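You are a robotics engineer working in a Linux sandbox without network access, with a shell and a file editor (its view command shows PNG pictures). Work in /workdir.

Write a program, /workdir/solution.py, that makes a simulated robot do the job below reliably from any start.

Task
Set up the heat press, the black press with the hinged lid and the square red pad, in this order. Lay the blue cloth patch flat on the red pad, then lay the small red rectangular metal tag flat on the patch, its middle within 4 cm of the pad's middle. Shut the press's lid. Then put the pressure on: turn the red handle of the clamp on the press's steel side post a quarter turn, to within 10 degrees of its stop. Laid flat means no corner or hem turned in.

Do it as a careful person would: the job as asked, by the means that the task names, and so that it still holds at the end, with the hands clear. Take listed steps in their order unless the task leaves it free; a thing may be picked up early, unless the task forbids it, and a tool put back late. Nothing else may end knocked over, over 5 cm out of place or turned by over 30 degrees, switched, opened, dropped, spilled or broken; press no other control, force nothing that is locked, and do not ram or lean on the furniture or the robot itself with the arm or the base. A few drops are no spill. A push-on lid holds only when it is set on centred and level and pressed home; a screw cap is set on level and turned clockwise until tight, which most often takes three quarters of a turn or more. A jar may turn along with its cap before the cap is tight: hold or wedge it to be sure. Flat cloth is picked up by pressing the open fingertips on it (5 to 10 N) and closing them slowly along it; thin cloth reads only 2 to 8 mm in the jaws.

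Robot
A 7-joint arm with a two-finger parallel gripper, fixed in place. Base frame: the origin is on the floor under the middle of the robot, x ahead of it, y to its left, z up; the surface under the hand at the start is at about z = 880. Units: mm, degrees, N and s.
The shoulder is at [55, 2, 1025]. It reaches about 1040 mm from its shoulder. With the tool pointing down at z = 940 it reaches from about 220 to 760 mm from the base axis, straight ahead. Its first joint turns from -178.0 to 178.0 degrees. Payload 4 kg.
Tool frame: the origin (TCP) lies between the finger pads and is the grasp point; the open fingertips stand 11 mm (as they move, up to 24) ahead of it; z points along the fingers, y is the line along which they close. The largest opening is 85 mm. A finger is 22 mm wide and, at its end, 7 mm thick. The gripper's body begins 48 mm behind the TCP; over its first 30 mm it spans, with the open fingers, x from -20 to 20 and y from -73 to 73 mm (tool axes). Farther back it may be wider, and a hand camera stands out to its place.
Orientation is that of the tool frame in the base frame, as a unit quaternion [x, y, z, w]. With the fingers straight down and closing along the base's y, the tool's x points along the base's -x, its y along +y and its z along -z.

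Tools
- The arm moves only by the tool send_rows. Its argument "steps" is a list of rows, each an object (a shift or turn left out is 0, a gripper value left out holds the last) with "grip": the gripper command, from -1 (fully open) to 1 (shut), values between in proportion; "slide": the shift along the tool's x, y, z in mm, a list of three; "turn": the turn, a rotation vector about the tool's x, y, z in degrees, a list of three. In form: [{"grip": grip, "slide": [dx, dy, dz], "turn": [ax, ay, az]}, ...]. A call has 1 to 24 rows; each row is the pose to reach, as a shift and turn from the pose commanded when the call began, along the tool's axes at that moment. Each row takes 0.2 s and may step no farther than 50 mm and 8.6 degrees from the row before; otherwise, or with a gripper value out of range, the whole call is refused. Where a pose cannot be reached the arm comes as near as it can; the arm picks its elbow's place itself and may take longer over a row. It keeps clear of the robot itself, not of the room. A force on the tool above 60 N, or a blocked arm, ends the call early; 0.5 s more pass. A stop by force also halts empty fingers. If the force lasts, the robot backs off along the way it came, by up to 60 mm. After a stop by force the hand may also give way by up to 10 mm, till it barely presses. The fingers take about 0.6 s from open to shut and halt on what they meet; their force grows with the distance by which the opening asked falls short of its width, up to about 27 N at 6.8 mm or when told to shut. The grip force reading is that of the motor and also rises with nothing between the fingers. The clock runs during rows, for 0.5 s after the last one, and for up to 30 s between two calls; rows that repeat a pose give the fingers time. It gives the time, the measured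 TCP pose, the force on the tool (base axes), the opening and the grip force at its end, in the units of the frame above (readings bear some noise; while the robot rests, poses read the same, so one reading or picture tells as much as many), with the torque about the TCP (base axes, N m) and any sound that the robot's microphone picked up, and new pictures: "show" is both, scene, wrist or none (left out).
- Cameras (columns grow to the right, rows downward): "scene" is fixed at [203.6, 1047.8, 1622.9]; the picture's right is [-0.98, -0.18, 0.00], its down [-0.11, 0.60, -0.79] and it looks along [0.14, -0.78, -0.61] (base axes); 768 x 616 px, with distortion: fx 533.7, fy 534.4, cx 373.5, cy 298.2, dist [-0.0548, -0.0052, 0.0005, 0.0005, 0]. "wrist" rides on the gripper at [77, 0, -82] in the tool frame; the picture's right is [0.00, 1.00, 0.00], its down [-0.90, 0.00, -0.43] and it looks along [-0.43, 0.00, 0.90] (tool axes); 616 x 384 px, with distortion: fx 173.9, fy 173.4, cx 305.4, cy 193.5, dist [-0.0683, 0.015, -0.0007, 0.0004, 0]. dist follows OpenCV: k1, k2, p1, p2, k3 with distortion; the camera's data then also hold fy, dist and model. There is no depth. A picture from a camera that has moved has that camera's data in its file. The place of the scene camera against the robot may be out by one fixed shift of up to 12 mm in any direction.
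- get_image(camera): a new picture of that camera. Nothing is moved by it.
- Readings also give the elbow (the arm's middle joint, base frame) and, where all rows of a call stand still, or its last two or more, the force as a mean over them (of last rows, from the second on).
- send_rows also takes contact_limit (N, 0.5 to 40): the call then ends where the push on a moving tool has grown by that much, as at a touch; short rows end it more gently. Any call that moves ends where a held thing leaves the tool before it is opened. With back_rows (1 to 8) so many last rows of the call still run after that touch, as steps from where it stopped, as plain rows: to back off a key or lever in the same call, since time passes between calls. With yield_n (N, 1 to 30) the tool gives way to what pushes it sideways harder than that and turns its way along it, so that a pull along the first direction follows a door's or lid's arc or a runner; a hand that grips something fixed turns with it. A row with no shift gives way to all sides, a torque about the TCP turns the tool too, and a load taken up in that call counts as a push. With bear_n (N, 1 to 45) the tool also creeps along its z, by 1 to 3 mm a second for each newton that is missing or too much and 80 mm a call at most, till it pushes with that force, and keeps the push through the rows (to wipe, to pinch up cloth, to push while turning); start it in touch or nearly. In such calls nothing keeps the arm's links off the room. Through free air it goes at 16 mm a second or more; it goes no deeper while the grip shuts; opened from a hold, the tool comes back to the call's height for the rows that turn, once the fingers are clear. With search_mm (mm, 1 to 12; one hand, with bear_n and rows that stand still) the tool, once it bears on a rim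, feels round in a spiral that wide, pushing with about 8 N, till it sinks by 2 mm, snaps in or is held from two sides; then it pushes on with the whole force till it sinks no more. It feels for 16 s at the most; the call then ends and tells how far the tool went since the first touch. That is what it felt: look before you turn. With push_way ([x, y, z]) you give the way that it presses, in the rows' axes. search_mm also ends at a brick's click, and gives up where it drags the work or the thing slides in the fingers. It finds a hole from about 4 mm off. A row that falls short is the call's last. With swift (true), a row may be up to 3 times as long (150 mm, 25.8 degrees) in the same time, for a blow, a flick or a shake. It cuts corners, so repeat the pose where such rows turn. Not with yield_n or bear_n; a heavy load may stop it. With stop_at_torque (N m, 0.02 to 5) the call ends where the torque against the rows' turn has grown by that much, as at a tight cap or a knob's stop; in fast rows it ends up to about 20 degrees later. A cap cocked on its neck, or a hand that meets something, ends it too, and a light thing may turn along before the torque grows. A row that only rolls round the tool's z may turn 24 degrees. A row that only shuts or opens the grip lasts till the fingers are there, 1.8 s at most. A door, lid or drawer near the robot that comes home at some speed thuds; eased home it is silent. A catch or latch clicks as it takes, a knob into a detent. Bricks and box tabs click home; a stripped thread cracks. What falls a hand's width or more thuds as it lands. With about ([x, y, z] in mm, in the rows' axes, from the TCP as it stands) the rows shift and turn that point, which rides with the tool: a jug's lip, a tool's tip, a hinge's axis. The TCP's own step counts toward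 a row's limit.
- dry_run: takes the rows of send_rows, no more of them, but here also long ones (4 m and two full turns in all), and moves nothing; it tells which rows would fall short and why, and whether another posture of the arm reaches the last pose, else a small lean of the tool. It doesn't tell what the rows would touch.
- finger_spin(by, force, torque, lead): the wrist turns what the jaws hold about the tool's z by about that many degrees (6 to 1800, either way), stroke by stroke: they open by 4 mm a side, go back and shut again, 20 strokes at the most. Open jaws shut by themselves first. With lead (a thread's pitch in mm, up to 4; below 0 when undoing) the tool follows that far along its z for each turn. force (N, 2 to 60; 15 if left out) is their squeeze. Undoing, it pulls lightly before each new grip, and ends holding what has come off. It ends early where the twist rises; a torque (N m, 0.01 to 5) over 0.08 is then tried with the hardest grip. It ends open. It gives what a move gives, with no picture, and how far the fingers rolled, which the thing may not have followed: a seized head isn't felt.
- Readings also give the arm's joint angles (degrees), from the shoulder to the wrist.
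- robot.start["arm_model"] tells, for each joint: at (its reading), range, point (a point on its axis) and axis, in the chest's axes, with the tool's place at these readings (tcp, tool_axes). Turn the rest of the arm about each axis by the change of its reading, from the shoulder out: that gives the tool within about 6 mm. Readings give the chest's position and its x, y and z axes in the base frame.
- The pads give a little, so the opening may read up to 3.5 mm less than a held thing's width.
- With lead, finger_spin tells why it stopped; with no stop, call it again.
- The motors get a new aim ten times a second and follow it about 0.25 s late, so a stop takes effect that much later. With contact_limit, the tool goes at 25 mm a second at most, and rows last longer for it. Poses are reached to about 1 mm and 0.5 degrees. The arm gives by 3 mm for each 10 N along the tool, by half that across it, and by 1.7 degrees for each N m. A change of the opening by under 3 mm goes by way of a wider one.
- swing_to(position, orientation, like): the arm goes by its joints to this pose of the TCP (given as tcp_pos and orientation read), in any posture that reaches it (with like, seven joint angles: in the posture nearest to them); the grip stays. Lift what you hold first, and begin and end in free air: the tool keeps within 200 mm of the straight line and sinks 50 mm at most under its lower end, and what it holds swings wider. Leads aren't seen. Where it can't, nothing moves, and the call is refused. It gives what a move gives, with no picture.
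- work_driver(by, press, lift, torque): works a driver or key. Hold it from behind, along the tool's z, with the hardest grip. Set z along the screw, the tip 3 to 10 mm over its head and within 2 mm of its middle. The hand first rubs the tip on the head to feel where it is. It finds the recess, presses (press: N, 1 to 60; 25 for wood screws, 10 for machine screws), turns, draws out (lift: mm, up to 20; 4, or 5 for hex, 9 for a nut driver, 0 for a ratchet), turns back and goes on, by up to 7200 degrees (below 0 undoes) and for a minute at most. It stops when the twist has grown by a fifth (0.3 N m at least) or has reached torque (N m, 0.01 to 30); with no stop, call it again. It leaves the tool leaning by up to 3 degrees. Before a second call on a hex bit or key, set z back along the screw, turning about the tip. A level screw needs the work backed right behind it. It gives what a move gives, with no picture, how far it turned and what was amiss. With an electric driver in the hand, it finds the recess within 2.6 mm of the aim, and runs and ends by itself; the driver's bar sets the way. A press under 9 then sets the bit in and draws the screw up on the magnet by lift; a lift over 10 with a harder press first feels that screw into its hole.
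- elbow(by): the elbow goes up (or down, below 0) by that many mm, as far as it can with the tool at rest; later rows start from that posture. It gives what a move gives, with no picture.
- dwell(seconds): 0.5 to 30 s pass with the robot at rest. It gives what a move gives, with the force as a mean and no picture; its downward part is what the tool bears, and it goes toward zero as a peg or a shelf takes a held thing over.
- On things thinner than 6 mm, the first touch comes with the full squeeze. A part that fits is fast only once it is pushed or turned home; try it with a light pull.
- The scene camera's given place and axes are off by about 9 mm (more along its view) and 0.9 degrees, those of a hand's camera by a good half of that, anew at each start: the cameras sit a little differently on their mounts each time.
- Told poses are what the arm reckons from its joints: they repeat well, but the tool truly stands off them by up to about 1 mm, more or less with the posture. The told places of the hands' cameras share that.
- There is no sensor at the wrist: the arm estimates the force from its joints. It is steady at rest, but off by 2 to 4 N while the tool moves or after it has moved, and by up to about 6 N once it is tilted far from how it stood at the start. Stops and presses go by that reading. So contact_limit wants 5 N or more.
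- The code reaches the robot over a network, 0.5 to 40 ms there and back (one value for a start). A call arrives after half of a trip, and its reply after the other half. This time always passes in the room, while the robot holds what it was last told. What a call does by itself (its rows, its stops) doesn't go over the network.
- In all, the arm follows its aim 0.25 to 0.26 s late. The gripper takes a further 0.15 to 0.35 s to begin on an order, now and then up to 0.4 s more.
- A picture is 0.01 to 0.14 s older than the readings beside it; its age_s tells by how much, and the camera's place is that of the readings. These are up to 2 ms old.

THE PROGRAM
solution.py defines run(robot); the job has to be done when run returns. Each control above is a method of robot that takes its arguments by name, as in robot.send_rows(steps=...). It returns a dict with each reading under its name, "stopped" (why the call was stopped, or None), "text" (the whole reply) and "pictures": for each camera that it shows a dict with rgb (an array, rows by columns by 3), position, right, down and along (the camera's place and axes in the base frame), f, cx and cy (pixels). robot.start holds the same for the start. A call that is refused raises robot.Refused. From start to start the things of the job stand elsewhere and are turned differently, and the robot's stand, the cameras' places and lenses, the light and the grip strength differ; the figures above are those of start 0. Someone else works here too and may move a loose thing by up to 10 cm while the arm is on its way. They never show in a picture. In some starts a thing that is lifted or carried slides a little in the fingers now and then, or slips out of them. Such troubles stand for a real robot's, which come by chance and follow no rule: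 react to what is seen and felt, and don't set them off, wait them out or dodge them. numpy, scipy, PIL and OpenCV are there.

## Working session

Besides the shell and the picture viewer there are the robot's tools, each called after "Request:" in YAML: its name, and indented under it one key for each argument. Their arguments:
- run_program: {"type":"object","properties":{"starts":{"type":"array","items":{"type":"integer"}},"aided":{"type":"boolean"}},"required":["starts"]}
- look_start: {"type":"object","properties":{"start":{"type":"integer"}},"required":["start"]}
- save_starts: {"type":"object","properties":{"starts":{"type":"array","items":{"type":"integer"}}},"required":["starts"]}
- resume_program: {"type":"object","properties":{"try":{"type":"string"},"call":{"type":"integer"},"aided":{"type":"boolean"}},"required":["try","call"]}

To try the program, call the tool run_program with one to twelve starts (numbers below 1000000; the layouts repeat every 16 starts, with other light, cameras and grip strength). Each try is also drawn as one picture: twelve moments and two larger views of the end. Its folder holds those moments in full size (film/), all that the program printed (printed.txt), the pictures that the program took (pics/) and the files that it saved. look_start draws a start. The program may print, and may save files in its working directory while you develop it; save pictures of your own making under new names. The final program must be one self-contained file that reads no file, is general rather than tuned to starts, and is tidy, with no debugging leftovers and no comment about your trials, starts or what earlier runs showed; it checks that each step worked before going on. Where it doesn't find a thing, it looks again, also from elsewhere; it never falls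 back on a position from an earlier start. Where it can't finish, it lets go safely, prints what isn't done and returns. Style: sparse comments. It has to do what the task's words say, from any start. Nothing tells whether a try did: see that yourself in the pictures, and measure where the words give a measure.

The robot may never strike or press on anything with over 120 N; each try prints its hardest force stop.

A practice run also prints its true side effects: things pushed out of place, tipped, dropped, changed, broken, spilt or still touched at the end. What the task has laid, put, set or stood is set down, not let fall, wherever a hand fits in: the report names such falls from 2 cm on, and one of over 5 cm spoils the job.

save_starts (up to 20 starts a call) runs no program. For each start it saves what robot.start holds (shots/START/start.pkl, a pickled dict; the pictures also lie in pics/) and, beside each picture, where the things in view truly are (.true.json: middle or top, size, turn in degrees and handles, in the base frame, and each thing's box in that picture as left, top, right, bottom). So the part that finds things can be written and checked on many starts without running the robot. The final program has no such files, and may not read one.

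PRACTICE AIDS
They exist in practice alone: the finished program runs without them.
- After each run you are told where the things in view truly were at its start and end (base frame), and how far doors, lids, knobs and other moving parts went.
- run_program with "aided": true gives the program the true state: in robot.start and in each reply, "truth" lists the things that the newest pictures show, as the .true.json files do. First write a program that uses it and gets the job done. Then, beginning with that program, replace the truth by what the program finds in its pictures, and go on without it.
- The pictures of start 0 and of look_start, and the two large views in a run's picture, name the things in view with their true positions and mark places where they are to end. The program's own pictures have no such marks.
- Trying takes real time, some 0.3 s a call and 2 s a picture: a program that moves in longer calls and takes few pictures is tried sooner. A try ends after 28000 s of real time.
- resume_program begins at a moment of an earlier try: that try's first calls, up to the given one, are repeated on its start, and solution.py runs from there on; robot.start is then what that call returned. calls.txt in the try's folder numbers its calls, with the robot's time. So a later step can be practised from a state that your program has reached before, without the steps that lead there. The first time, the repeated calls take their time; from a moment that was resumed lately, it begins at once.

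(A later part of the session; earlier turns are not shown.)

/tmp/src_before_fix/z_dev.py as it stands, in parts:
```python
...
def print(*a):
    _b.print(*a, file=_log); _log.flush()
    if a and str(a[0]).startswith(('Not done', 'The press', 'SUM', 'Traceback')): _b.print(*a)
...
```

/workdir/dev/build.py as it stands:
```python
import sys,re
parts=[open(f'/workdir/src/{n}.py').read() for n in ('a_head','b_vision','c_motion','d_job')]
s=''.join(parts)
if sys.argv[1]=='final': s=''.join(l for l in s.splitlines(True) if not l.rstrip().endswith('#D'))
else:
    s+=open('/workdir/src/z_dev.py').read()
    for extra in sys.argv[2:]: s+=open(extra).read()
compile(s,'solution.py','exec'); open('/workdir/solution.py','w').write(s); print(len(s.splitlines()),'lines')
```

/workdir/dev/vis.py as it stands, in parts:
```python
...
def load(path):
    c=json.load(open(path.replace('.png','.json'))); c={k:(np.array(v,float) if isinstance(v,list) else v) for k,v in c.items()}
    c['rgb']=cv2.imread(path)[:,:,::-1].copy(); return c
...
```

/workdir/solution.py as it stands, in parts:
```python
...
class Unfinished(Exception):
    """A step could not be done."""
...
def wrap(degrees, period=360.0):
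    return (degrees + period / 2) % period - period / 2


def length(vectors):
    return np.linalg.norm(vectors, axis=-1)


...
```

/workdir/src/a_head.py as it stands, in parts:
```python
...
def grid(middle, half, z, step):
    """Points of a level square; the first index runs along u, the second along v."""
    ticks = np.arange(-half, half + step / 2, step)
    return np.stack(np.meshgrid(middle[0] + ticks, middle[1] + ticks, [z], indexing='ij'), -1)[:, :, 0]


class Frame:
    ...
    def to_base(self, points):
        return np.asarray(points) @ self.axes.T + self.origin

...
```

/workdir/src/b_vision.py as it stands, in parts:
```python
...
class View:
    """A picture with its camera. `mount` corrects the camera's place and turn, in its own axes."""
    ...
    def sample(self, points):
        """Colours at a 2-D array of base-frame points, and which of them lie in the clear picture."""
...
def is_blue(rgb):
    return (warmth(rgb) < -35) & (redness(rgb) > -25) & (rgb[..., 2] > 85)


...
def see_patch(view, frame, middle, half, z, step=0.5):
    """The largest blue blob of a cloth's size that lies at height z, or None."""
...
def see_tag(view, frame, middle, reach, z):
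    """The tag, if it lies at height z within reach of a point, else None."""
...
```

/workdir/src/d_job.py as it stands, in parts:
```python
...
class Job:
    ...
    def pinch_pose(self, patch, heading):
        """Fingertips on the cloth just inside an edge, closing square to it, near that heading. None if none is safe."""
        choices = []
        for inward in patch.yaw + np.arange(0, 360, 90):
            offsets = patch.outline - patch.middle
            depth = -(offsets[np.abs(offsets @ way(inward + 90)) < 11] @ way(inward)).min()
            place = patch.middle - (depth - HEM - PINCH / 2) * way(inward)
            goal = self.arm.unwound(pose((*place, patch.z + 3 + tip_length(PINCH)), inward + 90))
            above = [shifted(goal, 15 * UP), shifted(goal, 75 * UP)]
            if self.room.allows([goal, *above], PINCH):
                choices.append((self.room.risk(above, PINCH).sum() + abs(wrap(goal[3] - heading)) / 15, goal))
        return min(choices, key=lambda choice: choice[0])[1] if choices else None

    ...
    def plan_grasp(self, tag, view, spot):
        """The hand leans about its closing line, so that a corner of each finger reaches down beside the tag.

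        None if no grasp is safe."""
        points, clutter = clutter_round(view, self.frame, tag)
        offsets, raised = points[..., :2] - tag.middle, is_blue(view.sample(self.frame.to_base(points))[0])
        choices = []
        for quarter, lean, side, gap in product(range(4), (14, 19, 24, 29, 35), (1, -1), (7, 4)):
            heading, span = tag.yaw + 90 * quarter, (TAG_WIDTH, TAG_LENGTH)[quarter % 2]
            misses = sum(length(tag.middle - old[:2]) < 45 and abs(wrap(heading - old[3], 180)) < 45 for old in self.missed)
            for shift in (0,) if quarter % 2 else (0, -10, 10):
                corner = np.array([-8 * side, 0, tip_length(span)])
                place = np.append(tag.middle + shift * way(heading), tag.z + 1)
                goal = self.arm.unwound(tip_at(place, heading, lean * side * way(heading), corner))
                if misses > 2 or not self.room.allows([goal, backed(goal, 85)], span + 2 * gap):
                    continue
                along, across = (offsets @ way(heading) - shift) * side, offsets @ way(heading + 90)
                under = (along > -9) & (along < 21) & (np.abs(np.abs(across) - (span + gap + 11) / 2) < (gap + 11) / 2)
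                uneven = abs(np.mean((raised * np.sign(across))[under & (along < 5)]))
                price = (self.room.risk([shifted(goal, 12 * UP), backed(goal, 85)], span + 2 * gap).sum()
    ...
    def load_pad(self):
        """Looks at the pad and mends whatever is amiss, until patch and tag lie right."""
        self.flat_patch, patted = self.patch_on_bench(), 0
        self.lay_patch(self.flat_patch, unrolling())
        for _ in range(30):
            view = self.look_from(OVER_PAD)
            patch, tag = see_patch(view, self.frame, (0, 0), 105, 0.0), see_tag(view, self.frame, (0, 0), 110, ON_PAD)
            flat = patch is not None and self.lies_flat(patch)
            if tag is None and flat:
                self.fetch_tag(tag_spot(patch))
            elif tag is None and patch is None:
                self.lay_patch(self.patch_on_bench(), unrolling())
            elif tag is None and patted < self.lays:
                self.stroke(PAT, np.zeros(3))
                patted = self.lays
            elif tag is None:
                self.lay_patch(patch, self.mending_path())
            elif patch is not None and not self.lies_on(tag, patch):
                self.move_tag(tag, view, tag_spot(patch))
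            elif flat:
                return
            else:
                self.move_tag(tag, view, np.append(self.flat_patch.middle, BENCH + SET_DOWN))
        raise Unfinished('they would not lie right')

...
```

```bash
cd /workdir && cp -r src src_bak_$(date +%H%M) && python3 - <<'EOF'
p='src/d_job.py'
s=open(p).read()
s=s.replace('''        """Fingertips on the cloth just inside an edge, closing square to it, near that heading. None if none is safe."""''',
'''        """Fingertips on the cloth just inside an edge, closing square to it. None if no such pose is safe."""''')
s=s.replace('''            misses = sum(length(tag.middle - old[:2]) < 45 and abs(wrap(heading - old[3], 180)) < 45 for old in self.missed)
''','''            misses = sum(length(tag.middle - old[:2]) < 45 and abs(wrap(heading - old[3], 180)) < 45
                         for old in self.missed)
''')
s=s.replace("raise Unfinished('they would not lie right')","raise Unfinished('the patch and the tag would not lie flat in their places')")
open(p,'w').write(s)
EOF
python3 dev/build.py final && awk 'length>120{print FILENAME": "FNR": "length}' solution.py
python3 - <<'EOF'
import ast,collections
src=open('/workdir/solution.py').read()
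t=ast.parse(src)
defs=set()
for n in ast.walk(t):
    if isinstance(n,(ast.FunctionDef,ast.ClassDef)): defs.add(n.name)
    if isinstance(n,ast.Name) and isinstance(n.ctx,ast.Store): defs.add(n.id)
    if isinstance(n,ast.alias): defs.add(n.asname or n.name)
    if isinstance(n,ast.Attribute) and isinstance(n.ctx,ast.Store): defs.add(n.attr)
    if isinstance(n,ast.arg): defs.add(n.arg)
use=collections.Counter()
for n in ast.walk(t):
    if isinstance(n,ast.Name) and isinstance(n.ctx,ast.Load): use[n.id]+=1
    if isinstance(n,ast.Attribute) and isinstance(n.ctx,ast.Load): use[n.attr]+=1
print('unused',[d for d in defs if not use[d]])
import builtins
names={n.id for n in ast.walk(t) if isinstance(n,ast.Name) and isinstance(n.ctx,ast.Load)}
print('undefined',[n for n in names if n not in defs and not hasattr(builtins,n)])
EOF
grep -n "print(\|open(\|truth\|#D" solution.py
```

```text
1026 lines
unused ['__init__', 'run', '_']
undefined ['reason']
1024:            print(f'Not done: {"; ".join(name for name, _ in steps[index:])} ({reason}).')
1026:    print('The press is set up.')
```

```bash
cd /workdir && cp solution.py /workdir/dev/final_v1.py
```

```text
(no output)
```

Request:
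run_program:
  starts: [200,201,202,203,204,205]

```text
start 200: the program ran to its end; ended at 130 s after 65 calls; force stops 0; side effects: none; picture: runs/031_start200/film.png
truly, at the start (base frame, mm): blue cloth patch middle [324.0, 397.0, 883.0], its own corners [[274.0, 451.0, 883.0], [274.0, 352.0, 886.0], [372.0, 344.0, 884.0], [372.0, 443.0, 885.0]], 100% lying open; heat press pad top [535.0, 230.0, 952.0], turned -90.0 degrees; red aluminium tag middle [275.0, 671.0, 881.0], turned -123.0 degrees; heat press lid middle [630.0, 230.0, 1102.0], turned to 70.0 degrees (shut 0.0, open 70.0); heat press clamp lever middle [476.0, 69.0, 1014.0], turned to 0.0 degrees (shut 0.0, open 90.0); swarf brush middle [450.0, 30.0, 897.0], turned -90.0 degrees; scrap granulator lid middle [574.0, -160.0, 1106.0], turned to -0.0 degrees (shut 0.0, open 100.0); heat press power switch middle [417.0, 145.0, 915.0], turned to -0.0 degrees (shut 0.0, open 24.0); red failed print middle [340.0, -125.0, 893.0], turned -88.0 degrees; yellow failed print middle [340.0, -175.0, 893.0], turned -87.0 degrees; heat press heat dial middle [412.0, 210.0, 917.0], turned to 0.0 degrees (shut 0.0, open 240.0); failed prints tray middle [340.0, -200.0, 889.0], turned -90.0 degrees; green failed print middle [340.0, -225.0, 893.0], turned -91.0 degrees; scrap granulator flake box middle [571.0, -160.0, 915.0], slid to 0.0 (shut 0.0, open 100.0); white failed print middle [340.0, -275.0, 893.0], turned -96.0 degrees; heat press middle [560.0, 227.0, 967.0], turned -90.0 degrees
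truly, at the end (base frame, mm): heat press pad top [535.0, 230.0, 952.0], turned -90.0 degrees; heat press lid middle [542.0, 230.0, 976.0], turned to 0.8 degrees (shut 0.0, open 70.0); heat press clamp lever middle [435.0, 118.0, 1020.0], turned to 90.0 degrees (shut 0.0, open 90.0); heat press power switch middle [417.0, 145.0, 915.0], turned to -0.0 degrees (shut 0.0, open 24.0); heat press heat dial middle [412.0, 210.0, 917.0], turned to 0.0 degrees (shut 0.0, open 240.0); swarf brush middle [450.0, 30.0, 897.0], turned -90.0 degrees; heat press middle [560.0, 227.0, 967.0], turned -90.0 degrees; white cloth patch middle [324.0, 267.0, 883.0], its own corners [[274.0, 321.0, 884.0], [274.0, 222.0, 883.0], [372.0, 214.0, 883.0], [373.0, 313.0, 883.0]], 100% lying open; scrap granulator lid middle [574.0, -160.0, 1106.0], turned to -0.0 degrees (shut 0.0, open 100.0); red failed print middle [340.0, -125.0, 893.0], turned -88.0 degrees; yellow failed print middle [340.0, -175.0, 893.0], turned -87.0 degrees; scrap granulator flake box middle [571.0, -160.0, 915.0], slid to 0.0 (shut 0.0, open 100.0); failed prints tray middle [340.0, -200.0, 889.0], turned -90.0 degrees; green failed print middle [340.0, -225.0, 893.0], turned -91.0 degrees; heat press plug middle [808.0, 180.0, 980.0], turned -90.0 degrees; heat press cord middle [762.0, 199.0, 900.0]
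truly, parts that move: heat press lid turns from 0 (shut) to 70 (open) degrees: 70 at the start, 0.8 to 70 on the way, 0.8 at the end; heat press clamp lever turns from 0 (shut) to 90 (open) degrees: 0 at the start, 0 to 90 on the way, 90 at the end; scrap granulator lid turns from 0 (shut) to 100 (open) degrees: -0 at the start, -0 to -0 on the way, -0 at the end; heat press power switch turns from 0 (shut) to 24 (open) degrees: -0 at the start, -0 to -0 on the way, -0 at the end; heat press heat dial turns from 0 (shut) to 240 (open) degrees: 0 at the start, 0 to 0 on the way, 0 at the end; scrap granulator flake box slides from 0 (shut) to 100 (open) mm: 0 at the start, 0 to 0 on the way, 0 at the end; badge press lever turns from 0 (shut) to 80 (open) degrees: -0 at the start, -0 to -0 on the way, -0 at the end; heat press clamp sleeve slides from 0 (shut) to 10 (open) mm: -0 at the start, -0 to -0 on the way, -0 at the end
The press is set up.

start 201: the program ran to its end; ended at 145 s after 80 calls; force stops 0; side effects: none; picture: runs/031_start201/film.png
truly, at the start (base frame, mm): blue cloth patch middle [274.0, 397.0, 883.0], its own corners [[224.0, 451.0, 883.0], [224.0, 352.0, 886.0], [322.0, 344.0, 884.0], [322.0, 443.0, 885.0]], 100% lying open; heat press pad top [485.0, 230.0, 952.0], turned -90.0 degrees; red aluminium tag middle [387.0, 482.0, 881.0], turned -81.0 degrees; heat press lid middle [580.0, 230.0, 1102.0], turned to 70.0 degrees (shut 0.0, open 70.0); heat press clamp lever middle [426.0, 69.0, 1014.0], turned to 0.0 degrees (shut 0.0, open 90.0); heat press clamp sleeve middle [430.0, 114.0, 1024.0], slid to -0.0 (shut 0.0, open 10.0); scrap granulator lid middle [524.0, -160.0, 1106.0], turned to -0.0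 degrees (shut 0.0, open 100.0); swarf brush middle [400.0, 30.0, 897.0], turned -90.0 degrees; scrap granulator front roller middle [517.0, -160.0, 1033.0], turned to -0.0 degrees (shut 0.0, open 360.0); scrap granulator rear roller middle [542.0, -160.0, 1033.0], turned to -0.0 degrees (shut 0.0, open 360.0); heat press power switch middle [367.0, 145.0, 915.0], turned to -0.0 degrees (shut 0.0, open 24.0); red failed print middle [290.0, -125.0, 893.0], turned -88.0 degrees; heat press heat dial middle [362.0, 210.0, 917.0], turned to 0.0 degrees (shut 0.0, open 240.0); scrap granulator flake box middle [521.0, -160.0, 915.0], slid to 0.0 (shut 0.0, open 100.0); yellow failed print middle [290.0, -175.0, 893.0], turned -87.0 degrees; failed prints tray middle [290.0, -200.0, 889.0], turned -90.0 degrees
truly, at the end (base frame, mm): heat press pad top [485.0, 230.0, 952.0], turned -90.0 degrees; heat press lid middle [492.0, 230.0, 976.0], turned to 0.9 degrees (shut 0.0, open 70.0); heat press clamp lever middle [385.0, 118.0, 1020.0], turned to 90.0 degrees (shut 0.0, open 90.0); heat press power switch middle [367.0, 145.0, 915.0], turned to -0.0 degrees (shut 0.0, open 24.0); heat press heat dial middle [362.0, 210.0, 917.0], turned to 0.0 degrees (shut 0.0, open 240.0); swarf brush middle [400.0, 30.0, 897.0], turned -90.0 degrees; heat press middle [510.0, 227.0, 967.0], turned -90.0 degrees; white cloth patch middle [274.0, 267.0, 883.0], its own corners [[224.0, 321.0, 884.0], [224.0, 222.0, 883.0], [322.0, 214.0, 883.0], [323.0, 313.0, 883.0]], 100% lying open; scrap granulator lid middle [524.0, -160.0, 1106.0], turned to -0.0 degrees (shut 0.0, open 100.0); red failed print middle [290.0, -125.0, 893.0], turned -88.0 degrees; yellow failed print middle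 [290.0, -175.0, 893.0], turned -87.0 degrees; scrap granulator flake box middle [521.0, -160.0, 915.0], slid to 0.0 (shut 0.0, open 100.0); failed prints tray middle [290.0, -200.0, 889.0], turned -90.0 degrees; green failed print middle [290.0, -225.0, 893.0], turned -91.0 degrees; heat press plug middle [758.0, 180.0, 980.0], turned -90.0 degrees; heat press cord middle [712.0, 199.0, 900.0]
truly, parts that move: heat press lid turns from 0 (shut) to 70 (open) degrees: 70 at the start, 0.9 to 70 on the way, 0.9 at the end; heat press clamp lever turns from 0 (shut) to 90 (open) degrees: 0 at the start, 0 to 90 on the way, 90 at the end; heat press clamp sleeve slides from 0 (shut) to 10 (open) mm: -0 at the start, -0 to -0 on the way, -0 at the end; scrap granulator lid turns from 0 (shut) to 100 (open) degrees: -0 at the start, -0 to -0 on the way, -0 at the end; scrap granulator front roller turns from 0 (shut) to 360 (open) degrees: -0 at the start, -0 to -0 on the way, -0 at the end; scrap granulator rear roller turns from 0 (shut) to 360 (open) degrees: -0 at the start, -0 to -0 on the way, -0 at the end; heat press power switch turns from 0 (shut) to 24 (open) degrees: -0 at the start, -0 to -0 on the way, -0 at the end; heat press heat dial turns from 0 (shut) to 240 (open) degrees: 0 at the start, 0 to 0 on the way, 0 at the end
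The press is set up.

start 202: the program ran to its end; ended at 131 s after 64 calls; force stops 0; side effects: none; picture: runs/031_start202/film.png
truly, at the start (base frame, mm): blue cloth patch middle [324.0, 397.0, 883.0], its own corners [[274.0, 451.0, 883.0], [274.0, 352.0, 886.0], [372.0, 344.0, 884.0], [372.0, 443.0, 885.0]], 100% lying open; heat press pad top [535.0, 230.0, 952.0], turned -90.0 degrees; red aluminium tag middle [398.0, 579.0, 881.0], turned 103.0 degrees; heat press lid middle [630.0, 230.0, 1102.0], turned to 70.0 degrees (shut 0.0, open 70.0); heat press clamp lever middle [476.0, 69.0, 1014.0], turned to 0.0 degrees (shut 0.0, open 90.0); swarf brush middle [450.0, 30.0, 897.0], turned -90.0 degrees; scrap granulator lid middle [574.0, -160.0, 1106.0], turned to -0.0 degrees (shut 0.0, open 100.0); scrap granulator front roller middle [567.0, -160.0, 1033.0], turned to -0.0 degrees (shut 0.0, open 360.0); red failed print middle [340.0, -125.0, 893.0], turned -88.0 degrees; heat press power switch middle [417.0, 145.0, 915.0], turned to -0.0 degrees (shut 0.0, open 24.0); scrap granulator rear roller middle [592.0, -160.0, 1033.0], turned to -0.0 degrees (shut 0.0, open 360.0); yellow failed print middle [340.0, -175.0, 893.0], turned -87.0 degrees; heat press heat dial middle [412.0, 210.0, 917.0], turned to 0.0 degrees (shut 0.0, open 240.0); failed prints tray middle [340.0, -200.0, 889.0], turned -90.0 degrees; green failed print middle [340.0, -225.0, 893.0], turned -91.0 degrees; scrap granulator flake box middle [571.0, -160.0, 915.0], slid to 0.0 (shut 0.0, open 100.0)
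truly, at the end (base frame, mm): heat press pad top [535.0, 230.0, 952.0], turned -90.0 degrees; heat press lid middle [542.0, 229.0, 975.0], turned to 0.6 degrees (shut 0.0, open 70.0); heat press clamp lever middle [435.0, 118.0, 1019.0], turned to 89.9 degrees (shut 0.0, open 90.0); heat press power switch middle [417.0, 145.0, 915.0], turned to 0.0 degrees (shut 0.0, open 24.0); heat press heat dial middle [412.0, 210.0, 917.0], turned to 0.0 degrees (shut 0.0, open 240.0); swarf brush middle [450.0, 30.0, 897.0], turned -90.0 degrees; heat press middle [560.0, 227.0, 967.0], turned -90.0 degrees; white cloth patch middle [324.0, 267.0, 883.0], its own corners [[274.0, 321.0, 884.0], [274.0, 222.0, 883.0], [372.0, 214.0, 883.0], [373.0, 313.0, 883.0]], 100% lying open; scrap granulator lid middle [574.0, -160.0, 1106.0], turned to -0.0 degrees (shut 0.0, open 100.0); red failed print middle [340.0, -125.0, 893.0], turned -88.0 degrees; scrap granulator rear roller middle [592.0, -160.0, 1033.0], turned to -0.0 degrees (shut 0.0, open 360.0); yellow failed print middle [340.0, -175.0, 893.0], turned -87.0 degrees; scrap granulator flake box middle [571.0, -160.0, 915.0], slid to 0.0 (shut 0.0, open 100.0); failed prints tray middle [340.0, -200.0, 889.0], turned -90.0 degrees; green failed print middle [340.0, -225.0, 893.0], turned -91.0 degrees; heat press plug middle [808.0, 180.0, 980.0], turned -90.0 degrees
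truly, parts that move: heat press lid turns from 0 (shut) to 70 (open) degrees: 70 at the start, 0.6 to 70 on the way, 0.6 at the end; heat press clamp lever turns from 0 (shut) to 90 (open) degrees: 0 at the start, 0 to 90 on the way, 89.9 at the end; scrap granulator lid turns from 0 (shut) to 100 (open) degrees: -0 at the start, -0 to -0 on the way, -0 at the end; scrap granulator front roller turns from 0 (shut) to 360 (open) degrees: -0 at the start, -0 to -0 on the way, -0 at the end; heat press power switch turns from 0 (shut) to 24 (open) degrees: -0 at the start, -0 to -0 on the way, 0 at the end; scrap granulator rear roller turns from 0 (shut) to 360 (open) degrees: -0 at the start, -0 to -0 on the way, -0 at the end; heat press heat dial turns from 0 (shut) to 240 (open) degrees: 0 at the start, 0 to 0 on the way, 0 at the end; scrap granulator flake box slides from 0 (shut) to 100 (open) mm: 0 at the start, 0 to 0 on the way, 0 at the end
The press is set up.

start 203: the program ran to its end; ended at 126 s after 64 calls; force stops 0; side effects: none; picture: runs/031_start203/film.png
truly, at the start (base frame, mm): blue cloth patch middle [374.0, 447.0, 883.0], its own corners [[324.0, 501.0, 883.0], [324.0, 402.0, 886.0], [422.0, 394.0, 884.0], [422.0, 493.0, 885.0]], 100% lying open; heat press pad top [585.0, 280.0, 952.0], turned -90.0 degrees; red aluminium tag middle [471.0, 513.0, 881.0], turned -92.0 degrees; heat press lid middle [680.0, 280.0, 1102.0], turned to 70.0 degrees (shut 0.0, open 70.0); heat press clamp lever middle [526.0, 119.0, 1014.0], turned to 0.0 degrees (shut 0.0, open 90.0); red failed print middle [390.0, -75.0, 893.0], turned -88.0 degrees; yellow failed print middle [390.0, -125.0, 893.0], turned -87.0 degrees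; scrap granulator lid middle [624.0, -110.0, 1106.0], turned to -0.0 degrees (shut 0.0, open 100.0); swarf brush middle [500.0, 80.0, 897.0], turned -90.0 degrees; scrap granulator front roller middle [617.0, -110.0, 1033.0], turned to -0.0 degrees (shut 0.0, open 360.0); failed prints tray middle [390.0, -150.0, 889.0], turned -90.0 degrees; green failed print middle [390.0, -175.0, 893.0], turned -91.0 degrees; scrap granulator rear roller middle [642.0, -110.0, 1033.0], turned to -0.0 degrees (shut 0.0, open 360.0); heat press power switch middle [467.0, 195.0, 915.0], turned to -0.0 degrees (shut 0.0, open 24.0); white failed print middle [390.0, -225.0, 893.0], turned -96.0 degrees; scrap granulator flake box middle [621.0, -110.0, 915.0], slid to 0.0 (shut 0.0, open 100.0)
truly, at the end (base frame, mm): heat press pad top [585.0, 280.0, 952.0], turned -90.0 degrees; heat press lid middle [592.0, 280.0, 976.0], turned to 0.8 degrees (shut 0.0, open 70.0); heat press clamp lever middle [485.0, 168.0, 1020.0], turned to 90.0 degrees (shut 0.0, open 90.0); heat press power switch middle [467.0, 195.0, 915.0], turned to -0.0 degrees (shut 0.0, open 24.0); heat press heat dial middle [462.0, 260.0, 917.0], turned to 0.0 degrees (shut 0.0, open 240.0); swarf brush middle [500.0, 80.0, 897.0], turned -90.0 degrees; heat press middle [610.0, 277.0, 967.0], turned -90.0 degrees; white cloth patch middle [374.0, 317.0, 883.0], its own corners [[324.0, 371.0, 884.0], [324.0, 272.0, 883.0], [422.0, 264.0, 883.0], [423.0, 363.0, 883.0]], 100% lying open; scrap granulator lid middle [624.0, -110.0, 1106.0], turned to -0.0 degrees (shut 0.0, open 100.0); scrap granulator front roller middle [617.0, -110.0, 1033.0], turned to -0.0 degrees (shut 0.0, open 360.0); red failed print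 middle [390.0, -75.0, 893.0], turned -88.0 degrees; scrap granulator rear roller middle [642.0, -110.0, 1033.0], turned to -0.0 degrees (shut 0.0, open 360.0); yellow failed print middle [390.0, -125.0, 893.0], turned -87.0 degrees; scrap granulator flake box middle [621.0, -110.0, 915.0], slid to 0.0 (shut 0.0, open 100.0); failed prints tray middle [390.0, -150.0, 889.0], turned -90.0 degrees; green failed print middle [390.0, -175.0, 893.0], turned -91.0 degrees
truly, parts that move: heat press lid turns from 0 (shut) to 70 (open) degrees: 70 at the start, 0.8 to 70 on the way, 0.8 at the end; heat press clamp lever turns from 0 (shut) to 90 (open) degrees: 0 at the start, 0 to 90 on the way, 90 at the end; scrap granulator lid turns from 0 (shut) to 100 (open) degrees: -0 at the start, -0 to -0 on the way, -0 at the end; scrap granulator front roller turns from 0 (shut) to 360 (open) degrees: -0 at the start, -0 to -0 on the way, -0 at the end; scrap granulator rear roller turns from 0 (shut) to 360 (open) degrees: -0 at the start, -0 to -0 on the way, -0 at the end; heat press power switch turns from 0 (shut) to 24 (open) degrees: -0 at the start, -0 to -0 on the way, -0 at the end; scrap granulator flake box slides from 0 (shut) to 100 (open) mm: 0 at the start, 0 to 0 on the way, 0 at the end; heat press heat dial turns from 0 (shut) to 240 (open) degrees: 0 at the start, 0 to 0 on the way, 0 at the end
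The press is set up.

start 204: the program ran to its end; ended at 181 s after 96 calls; force stops 0; side effects: none; picture: runs/031_start204/film.png
truly, at the start (base frame, mm): blue cloth patch middle [274.0, 397.0, 883.0], its own corners [[224.0, 451.0, 883.0], [224.0, 352.0, 886.0], [322.0, 344.0, 884.0], [322.0, 443.0, 885.0]], 100% lying open; heat press pad top [485.0, 230.0, 952.0], turned -90.0 degrees; red aluminium tag middle [329.0, 511.0, 881.0], turned -67.0 degrees; heat press lid middle [580.0, 230.0, 1102.0], turned to 70.0 degrees (shut 0.0, open 70.0); heat press clamp lever middle [426.0, 69.0, 1014.0], turned to 0.0 degrees (shut 0.0, open 90.0); heat press clamp sleeve middle [430.0, 114.0, 1024.0], slid to -0.0 (shut 0.0, open 10.0); scrap granulator lid middle [524.0, -160.0, 1106.0], turned to -0.0 degrees (shut 0.0, open 100.0); swarf brush middle [400.0, 30.0, 897.0], turned -90.0 degrees; scrap granulator front roller middle [517.0, -160.0, 1033.0], turned to -0.0 degrees (shut 0.0, open 360.0); scrap granulator rear roller middle [542.0, -160.0, 1033.0], turned to -0.0 degrees (shut 0.0, open 360.0); heat press power switch middle [367.0, 145.0, 915.0], turned to -0.0 degrees (shut 0.0, open 24.0); red failed print middle [290.0, -125.0, 893.0], turned -88.0 degrees; heat press heat dial middle [362.0, 210.0, 917.0], turned to 0.0 degrees (shut 0.0, open 240.0); scrap granulator flake box middle [521.0, -160.0, 915.0], slid to 0.0 (shut 0.0, open 100.0); yellow failed print middle [290.0, -175.0, 893.0], turned -87.0 degrees; failed prints tray middle [290.0, -200.0, 889.0], turned -90.0 degrees
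truly, at the end (base frame, mm): heat press pad top [485.0, 230.0, 952.0], turned -90.0 degrees; heat press lid middle [492.0, 230.0, 976.0], turned to 0.8 degrees (shut 0.0, open 70.0); heat press clamp lever middle [385.0, 118.0, 1020.0], turned to 90.0 degrees (shut 0.0, open 90.0); heat press power switch middle [367.0, 145.0, 915.0], turned to -0.0 degrees (shut 0.0, open 24.0); heat press heat dial middle [362.0, 210.0, 917.0], turned to 0.0 degrees (shut 0.0, open 240.0); swarf brush middle [400.0, 30.0, 897.0], turned -90.0 degrees; heat press middle [510.0, 227.0, 967.0], turned -90.0 degrees; white cloth patch middle [274.0, 267.0, 883.0], its own corners [[224.0, 321.0, 884.0], [224.0, 222.0, 883.0], [322.0, 214.0, 883.0], [323.0, 313.0, 883.0]], 100% lying open; scrap granulator lid middle [524.0, -160.0, 1106.0], turned to -0.0 degrees (shut 0.0, open 100.0); scrap granulator front roller middle [517.0, -160.0, 1033.0], turned to -0.0 degrees (shut 0.0, open 360.0); red failed print middle [290.0, -125.0, 893.0], turned -88.0 degrees; scrap granulator rear roller middle [542.0, -160.0, 1033.0], turned to -0.0 degrees (shut 0.0, open 360.0); yellow failed print middle [290.0, -175.0, 893.0], turned -87.0 degrees; scrap granulator flake box middle [521.0, -160.0, 915.0], slid to 0.0 (shut 0.0, open 100.0); failed prints tray middle [290.0, -200.0, 889.0], turned -90.0 degrees; green failed print middle [290.0, -225.0, 893.0], turned -91.0 degrees
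truly, parts that move: heat press lid turns from 0 (shut) to 70 (open) degrees: 70 at the start, 0.8 to 70 on the way, 0.8 at the end; heat press clamp lever turns from 0 (shut) to 90 (open) degrees: 0 at the start, 0 to 90 on the way, 90 at the end; heat press clamp sleeve slides from 0 (shut) to 10 (open) mm: -0 at the start, -0 to -0 on the way, -0 at the end; scrap granulator lid turns from 0 (shut) to 100 (open) degrees: -0 at the start, -0 to -0 on the way, -0 at the end; scrap granulator front roller turns from 0 (shut) to 360 (open) degrees: -0 at the start, -0 to -0 on the way, -0 at the end; scrap granulator rear roller turns from 0 (shut) to 360 (open) degrees: -0 at the start, -0 to -0 on the way, -0 at the end; heat press power switch turns from 0 (shut) to 24 (open) degrees: -0 at the start, -0 to -0 on the way, -0 at the end; heat press heat dial turns from 0 (shut) to 240 (open) degrees: 0 at the start, 0 to 0 on the way, 0 at the end
The press is set up.

start 205: the program ran to its end; ended at 131 s after 65 calls; force stops 0; side effects: none; picture: runs/031_start205/film.png
truly, at the start (base frame, mm): blue cloth patch middle [510.0, -19.0, 883.0], its own corners [[513.0, 55.0, 883.0], [443.0, -15.0, 886.0], [506.0, -91.0, 884.0], [577.0, -21.0, 885.0]], 100% lying open; heat press pad top [541.0, -286.0, 952.0], turned -135.0 degrees; red aluminium tag middle [751.0, 72.0, 881.0], turned -37.0 degrees; heat press lid middle [608.0, -354.0, 1102.0], turned to 70.0 degrees (shut 0.0, open 70.0); heat press clamp lever middle [386.0, -358.0, 1014.0], turned to 0.0 degrees (shut 0.0, open 90.0); white cloth patch middle [418.0, -111.0, 883.0], its own corners [[421.0, -37.0, 884.0], [350.0, -107.0, 883.0], [414.0, -183.0, 883.0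], [485.0, -113.0, 883.0]], 100% lying open; heat press heat dial middle [440.0, -214.0, 917.0], turned to 0.0 degrees (shut 0.0, open 240.0); heat press power switch middle [397.0, -263.0, 915.0], turned to -0.0 degrees (shut 0.0, open 24.0); heat press clamp sleeve middle [420.0, -330.0, 1024.0], slid to -0.0 (shut 0.0, open 10.0); teal button badge middle [658.0, 92.0, 883.0], turned -135.0 degrees; badge press lever middle [775.0, -54.0, 1146.0], turned to -0.0 degrees (shut 0.0, open 80.0); yellow button badge middle [700.0, 134.0, 883.0], turned -135.0 degrees; heat press middle [557.0, -306.0, 967.0], turned -135.0 degrees; badge press ram middle [806.0, -28.0, 1036.0], slid to -0.0 (shut 0.0, open 43.0)
truly, at the end (base frame, mm): heat press pad top [541.0, -286.0, 952.0], turned -135.0 degrees; heat press lid middle [545.0, -292.0, 976.0], turned to 0.8 degrees (shut 0.0, open 70.0); heat press clamp lever middle [391.0, -295.0, 1020.0], turned to 90.0 degrees (shut 0.0, open 90.0); heat press clamp sleeve middle [420.0, -329.0, 1029.0], slid to 5.6 (shut 0.0, open 10.0); heat press power switch middle [397.0, -263.0, 915.0], turned to -0.0 degrees (shut 0.0, open 24.0); heat press heat dial middle [440.0, -214.0, 917.0], turned to 0.0 degrees (shut 0.0, open 240.0); swarf brush middle [339.0, -368.0, 897.0], turned -135.0 degrees; heat press middle [557.0, -306.0, 967.0], turned -135.0 degrees; white cloth patch middle [418.0, -111.0, 883.0], its own corners [[421.0, -37.0, 884.0], [350.0, -107.0, 883.0], [414.0, -183.0, 883.0], [485.0, -113.0, 883.0]], 100% lying open; scrap granulator lid middle [293.0, -590.0, 1106.0], turned to -0.0 degrees (shut 0.0, open 100.0); scrap granulator front roller middle [288.0, -585.0, 1033.0], turned to -0.0 degrees (shut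 0.0, open 360.0); red failed print middle [152.0, -400.0, 893.0], turned -133.0 degrees; scrap granulator rear roller middle [306.0, -603.0, 1033.0], turned to -0.0 degrees (shut 0.0, open 360.0); yellow failed print middle [117.0, -435.0, 893.0], turned -132.0 degrees; scrap granulator flake box middle [291.0, -588.0, 915.0], slid to 0.0 (shut 0.0, open 100.0); failed prints tray middle [99.0, -453.0, 889.0], turned -135.0 degrees
truly, parts that move: heat press lid turns from 0 (shut) to 70 (open) degrees: 70 at the start, 0.8 to 70 on the way, 0.8 at the end; heat press clamp lever turns from 0 (shut) to 90 (open) degrees: 0 at the start, 0 to 90 on the way, 90 at the end; heat press heat dial turns from 0 (shut) to 240 (open) degrees: 0 at the start, 0 to 0 on the way, 0 at the end; heat press power switch turns from 0 (shut) to 24 (open) degrees: -0 at the start, -0 to -0 on the way, -0 at the end; heat press clamp sleeve slides from 0 (shut) to 10 (open) mm: -0 at the start, -0 to 5.6 on the way, 5.6 at the end; badge press lever turns from 0 (shut) to 80 (open) degrees: -0 at the start, -0 to -0 on the way, -0 at the end; badge press ram slides from 0 (shut) to 43 (open) mm: -0 at the start, -0 to -0 on the way, -0 at the end; scrap granulator lid turns from 0 (shut) to 100 (open) degrees: -0 at the start, -0 to -0 on the way, -0 at the end
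The press is set up.
```

```bash
cd /workdir && ls runs/031_start200 runs/031_start200/pics runs/031_start200/film | head -80; tail -30 runs/031_start200/calls.txt | cut -c1-160; cat dev/mont.py; cat runs/031_start200/pics/$(ls runs/031_start200/pics | grep json | tail -1)
```

```text
runs/031_start200:
calls.txt
film
film.png
pics
printed.txt
solution.py

runs/031_start200/film:
00_0s.png
01_18s.png
02_26s.png
03_37s.png
04_49s.png
05_62s.png
06_67s.png
07_84s.png
08_96s.png
09_107s.png
10_114s.png
11_130s.png

runs/031_start200/pics:
000_scene.json
000_scene.png
000_wrist.json
000_wrist.png
004_wrist.json
004_wrist.png
008_wrist.json
008_wrist.png
010_wrist.json
010_wrist.png
013_wrist.json
013_wrist.png
015_wrist.json
015_wrist.png
017_wrist.json
017_wrist.png
020_wrist.json
020_wrist.png
033_wrist.json
033_wrist.png
034_scene.json
034_scene.png
036_wrist.json
036_wrist.png
039_wrist.json
039_wrist.png
041_wrist.json
041_wrist.png
056_wrist.json
056_wrist.png
070_wrist.json
070_wrist.png
073_wrist.json
073_wrist.png
082_wrist.json
082_wrist.png
36 70.2 s send_rows
37 71.3 s send_rows
38 76.7 s send_rows
39 77.5 s send_rows
40 78.5 s send_rows
41 80.0 s send_rows
42 81.5 s send_rows
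43 83.8 s send_rows
44 87.0 s send_rows
45 87.0 s get_image
46 90.4 s send_rows
47 94.2 s send_rows
48 95.7 s send_rows
49 101.0 s send_rows
50 102.9 s send_rows
51 107.0 s send_rows
52 109.2 s send_rows
53 111.5 s send_rows
54 112.6 s send_rows
55 112.7 s get_image
56 114.2 s send_rows
57 114.2 s get_image
58 115.0 s send_rows
59 117.7 s send_rows
60 119.2 s send_rows
61 124.3 s send_rows
62 126.3 s send_rows
63 128.6 s send_rows
64 129.5 s send_rows
65 129.5 s get_image
import sys
from PIL import Image
# mont.py out cols scale [crop l,t,r,b|-] files...
out,cols,sc,crop=sys.argv[1],int(sys.argv[2]),float(sys.argv[3]),sys.argv[4]
ims=[Image.open(f).convert('RGB') for f in sys.argv[5:]]
if crop!='-': ims=[i.crop(tuple(map(int,crop.split(',')))) for i in ims]
ims=[i.resize((int(i.width*sc),int(i.height*sc)),Image.LANCZOS) for i in ims]
w=max(i.width for i in ims);h=max(i.height for i in ims)
m=Image.new('RGB',(cols*w,h*((len(ims)+cols-1)//cols)))
for k,i in enumerate(ims): m.paste(i,((k%cols)*w,(k//cols)*h))
m.save(out)
{"position": [479.8, 113.8, 1206.3], "right": [-0.0174, -0.9999, -0.0071], "down": [-0.9065, 0.0128, 0.4219], "along": [-0.4218, 0.0138, -0.9067], "f": 173.9, "cx": 305.4, "cy": 193.5, "fy": 173.4, "dist": [-0.0683, 0.015, -0.0007, 0.0004, 0], "model": "radial", "age_s": 0.05}
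```

```bash
cd /workdir && cat > dev/verify.py <<'EOF'
# verify.py out RUN:start:x,y,turned ...   top view of the last picture of the open pad, in the TRUE press frame
import sys,glob,json,importlib.util
import numpy as np,cv2
from PIL import Image
spec=importlib.util.spec_from_file_location('s','/workdir/dev/final_v1.py');S=importlib.util.module_from_spec(spec);spec.loader.exec_module(S)
tiles=[]
for a in sys.argv[2:]:
    run,start,p=a.split(':');x,y,t=map(float,p.split(','))
    fr=S.Frame((x,y,952),t+90)
    d=f'/workdir/runs/{run}_start{start}'
    for f in sorted(glob.glob(d+'/pics/*_wrist.png'))[::-1]:
        j=json.load(open(f[:-3]+'json'));j['rgb']=np.array(Image.open(f).convert('RGB'))
        v=S.View(j,True)
        rgb,_=v.sample(fr.to_base(S.grid((0,0),80,3,2.0)))
        if S.is_blue(rgb).mean()>0.1: break
    pts=S.grid((0,0),115,4,0.6);rgb,_=v.sample(fr.to_base(pts))
    pa=S.see_patch(v,fr,(0,0),105,0.0);tg=S.see_tag(v,fr,(0,0),110,2.0)
    print(start,f.split('/')[-1],'patch',pa and (pa.middle.round(),round(pa.area),pa.diagonals.round()),'tag',tg and (tg.middle.round(1),round(float(np.hypot(*tg.middle)),1)))
    im=np.ascontiguousarray(np.uint8(rgb.clip(0,255))[::-1,::-1]);c=im.shape[0]//2
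    cv2.circle(im,(c,c),int(40/0.6),(255,255,0),1);cv2.drawMarker(im,(c,c),(255,255,0),0,10)
    cv2.putText(im,start,(5,20),0,0.7,(255,255,255),2);tiles.append(im)
n=min(3,len(tiles)) if len(tiles)!=4 else 2
while len(tiles)%n: tiles.append(0*tiles[0])
Image.fromarray(np.vstack([np.hstack(tiles[i:i+n]) for i in range(0,len(tiles),n)])).save(sys.argv[1])
EOF
python3 dev/verify.py /tmp/v031.png 031:200:535,230,-90 031:201:485,230,-90 031:202:535,230,-90 031:203:585,280,-90 031:204:485,230,-90 031:205:541,-286,-135
```

```text
200 056_wrist.png patch (array([-14.,  -3.]), 9427, array([129., 139.], dtype=float32)) tag (array([-8.5, -0.5]), 8.5)
201 074_wrist.png patch (array([-8.,  3.]), 11313, array([142., 152.], dtype=float32)) tag (array([1.8, 3.2]), 3.6)
202 055_wrist.png patch (array([-5., -7.]), 11467, array([142., 155.], dtype=float32)) tag (array([ 4.7, -7.8]), 9.1)
203 055_wrist.png patch (array([-10.,  -2.]), 10220, array([134., 145.], dtype=float32)) tag (array([-2.2, -0.2]), 2.3)
204 094_wrist.png patch (array([-7., -4.]), 10483, array([136., 147.], dtype=float32)) tag (array([ 0.5, -3.4]), 3.4)
205 056_wrist.png patch (array([-12.,  -3.]), 9246, array([128., 138.], dtype=float32)) tag (array([-4.8, -0.2]), 4.8)
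```

View /tmp/v031.png

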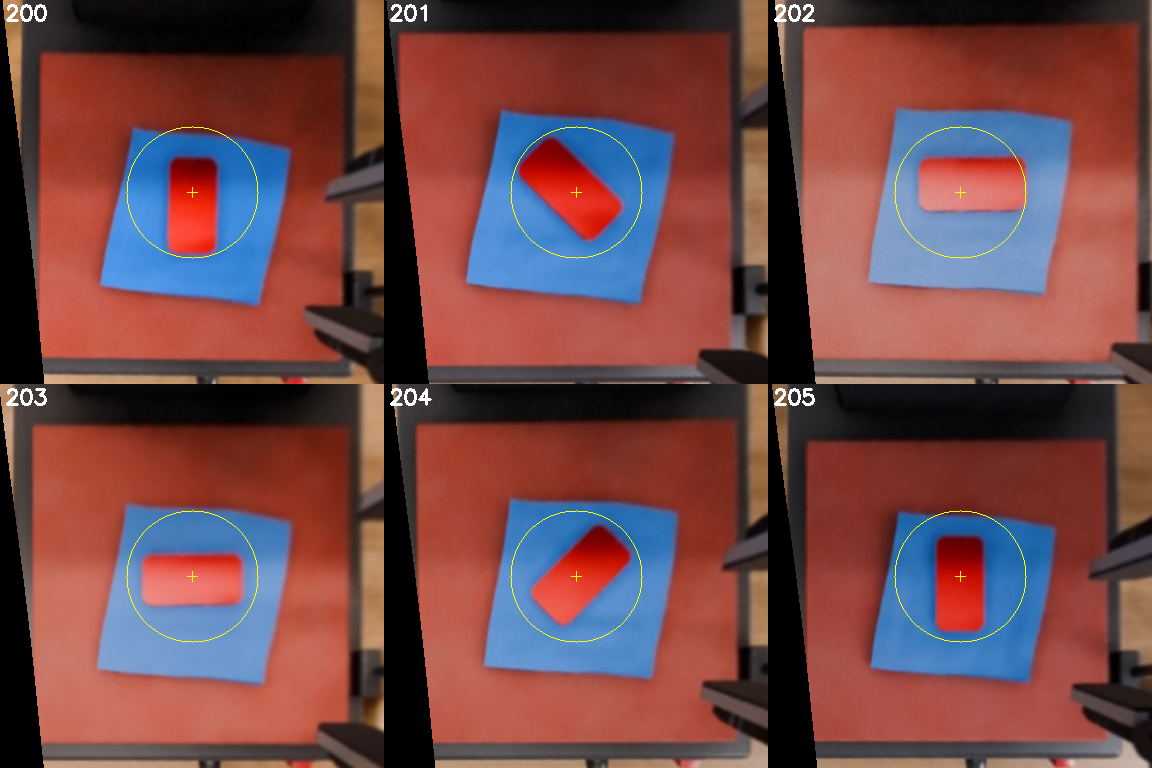

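```bash
cd /workdir && python3 dev/mont.py /tmp/m204.png 4 0.6 - $(ls runs/031_start204/pics/*_wrist.png | sed -n '9,24p') && python3 dev/mont.py /tmp/m201.png 4 0.6 - $(ls runs/031_start201/pics/*_wrist.png | sed -n '9,20p'); ls runs/031_start204/pics/*_wrist.png | sed -n '9,24p' | xargs -n1 basename | tr '\n' ' '; echo; ls runs/031_start201/pics/*_wrist.png | sed -n '9,20p'| xargs -n1 basename | tr '\n' ' '; cat runs/031_start204/printed.txt | cut -c1-200
```

```text
022_wrist.png 035_wrist.png 040_wrist.png 045_wrist.png 048_wrist.png 050_wrist.png 059_wrist.png 061_wrist.png 064_wrist.png 066_wrist.png 074_wrist.png 076_wrist.png 079_wrist.png 081_wrist.png 094_wrist.png 107_wrist.png 
022_wrist.png 035_wrist.png 038_wrist.png 041_wrist.png 043_wrist.png 054_wrist.png 057_wrist.png 059_wrist.png 062_wrist.png 074_wrist.png 087_wrist.png 089_wrist.png The press is set up.
```

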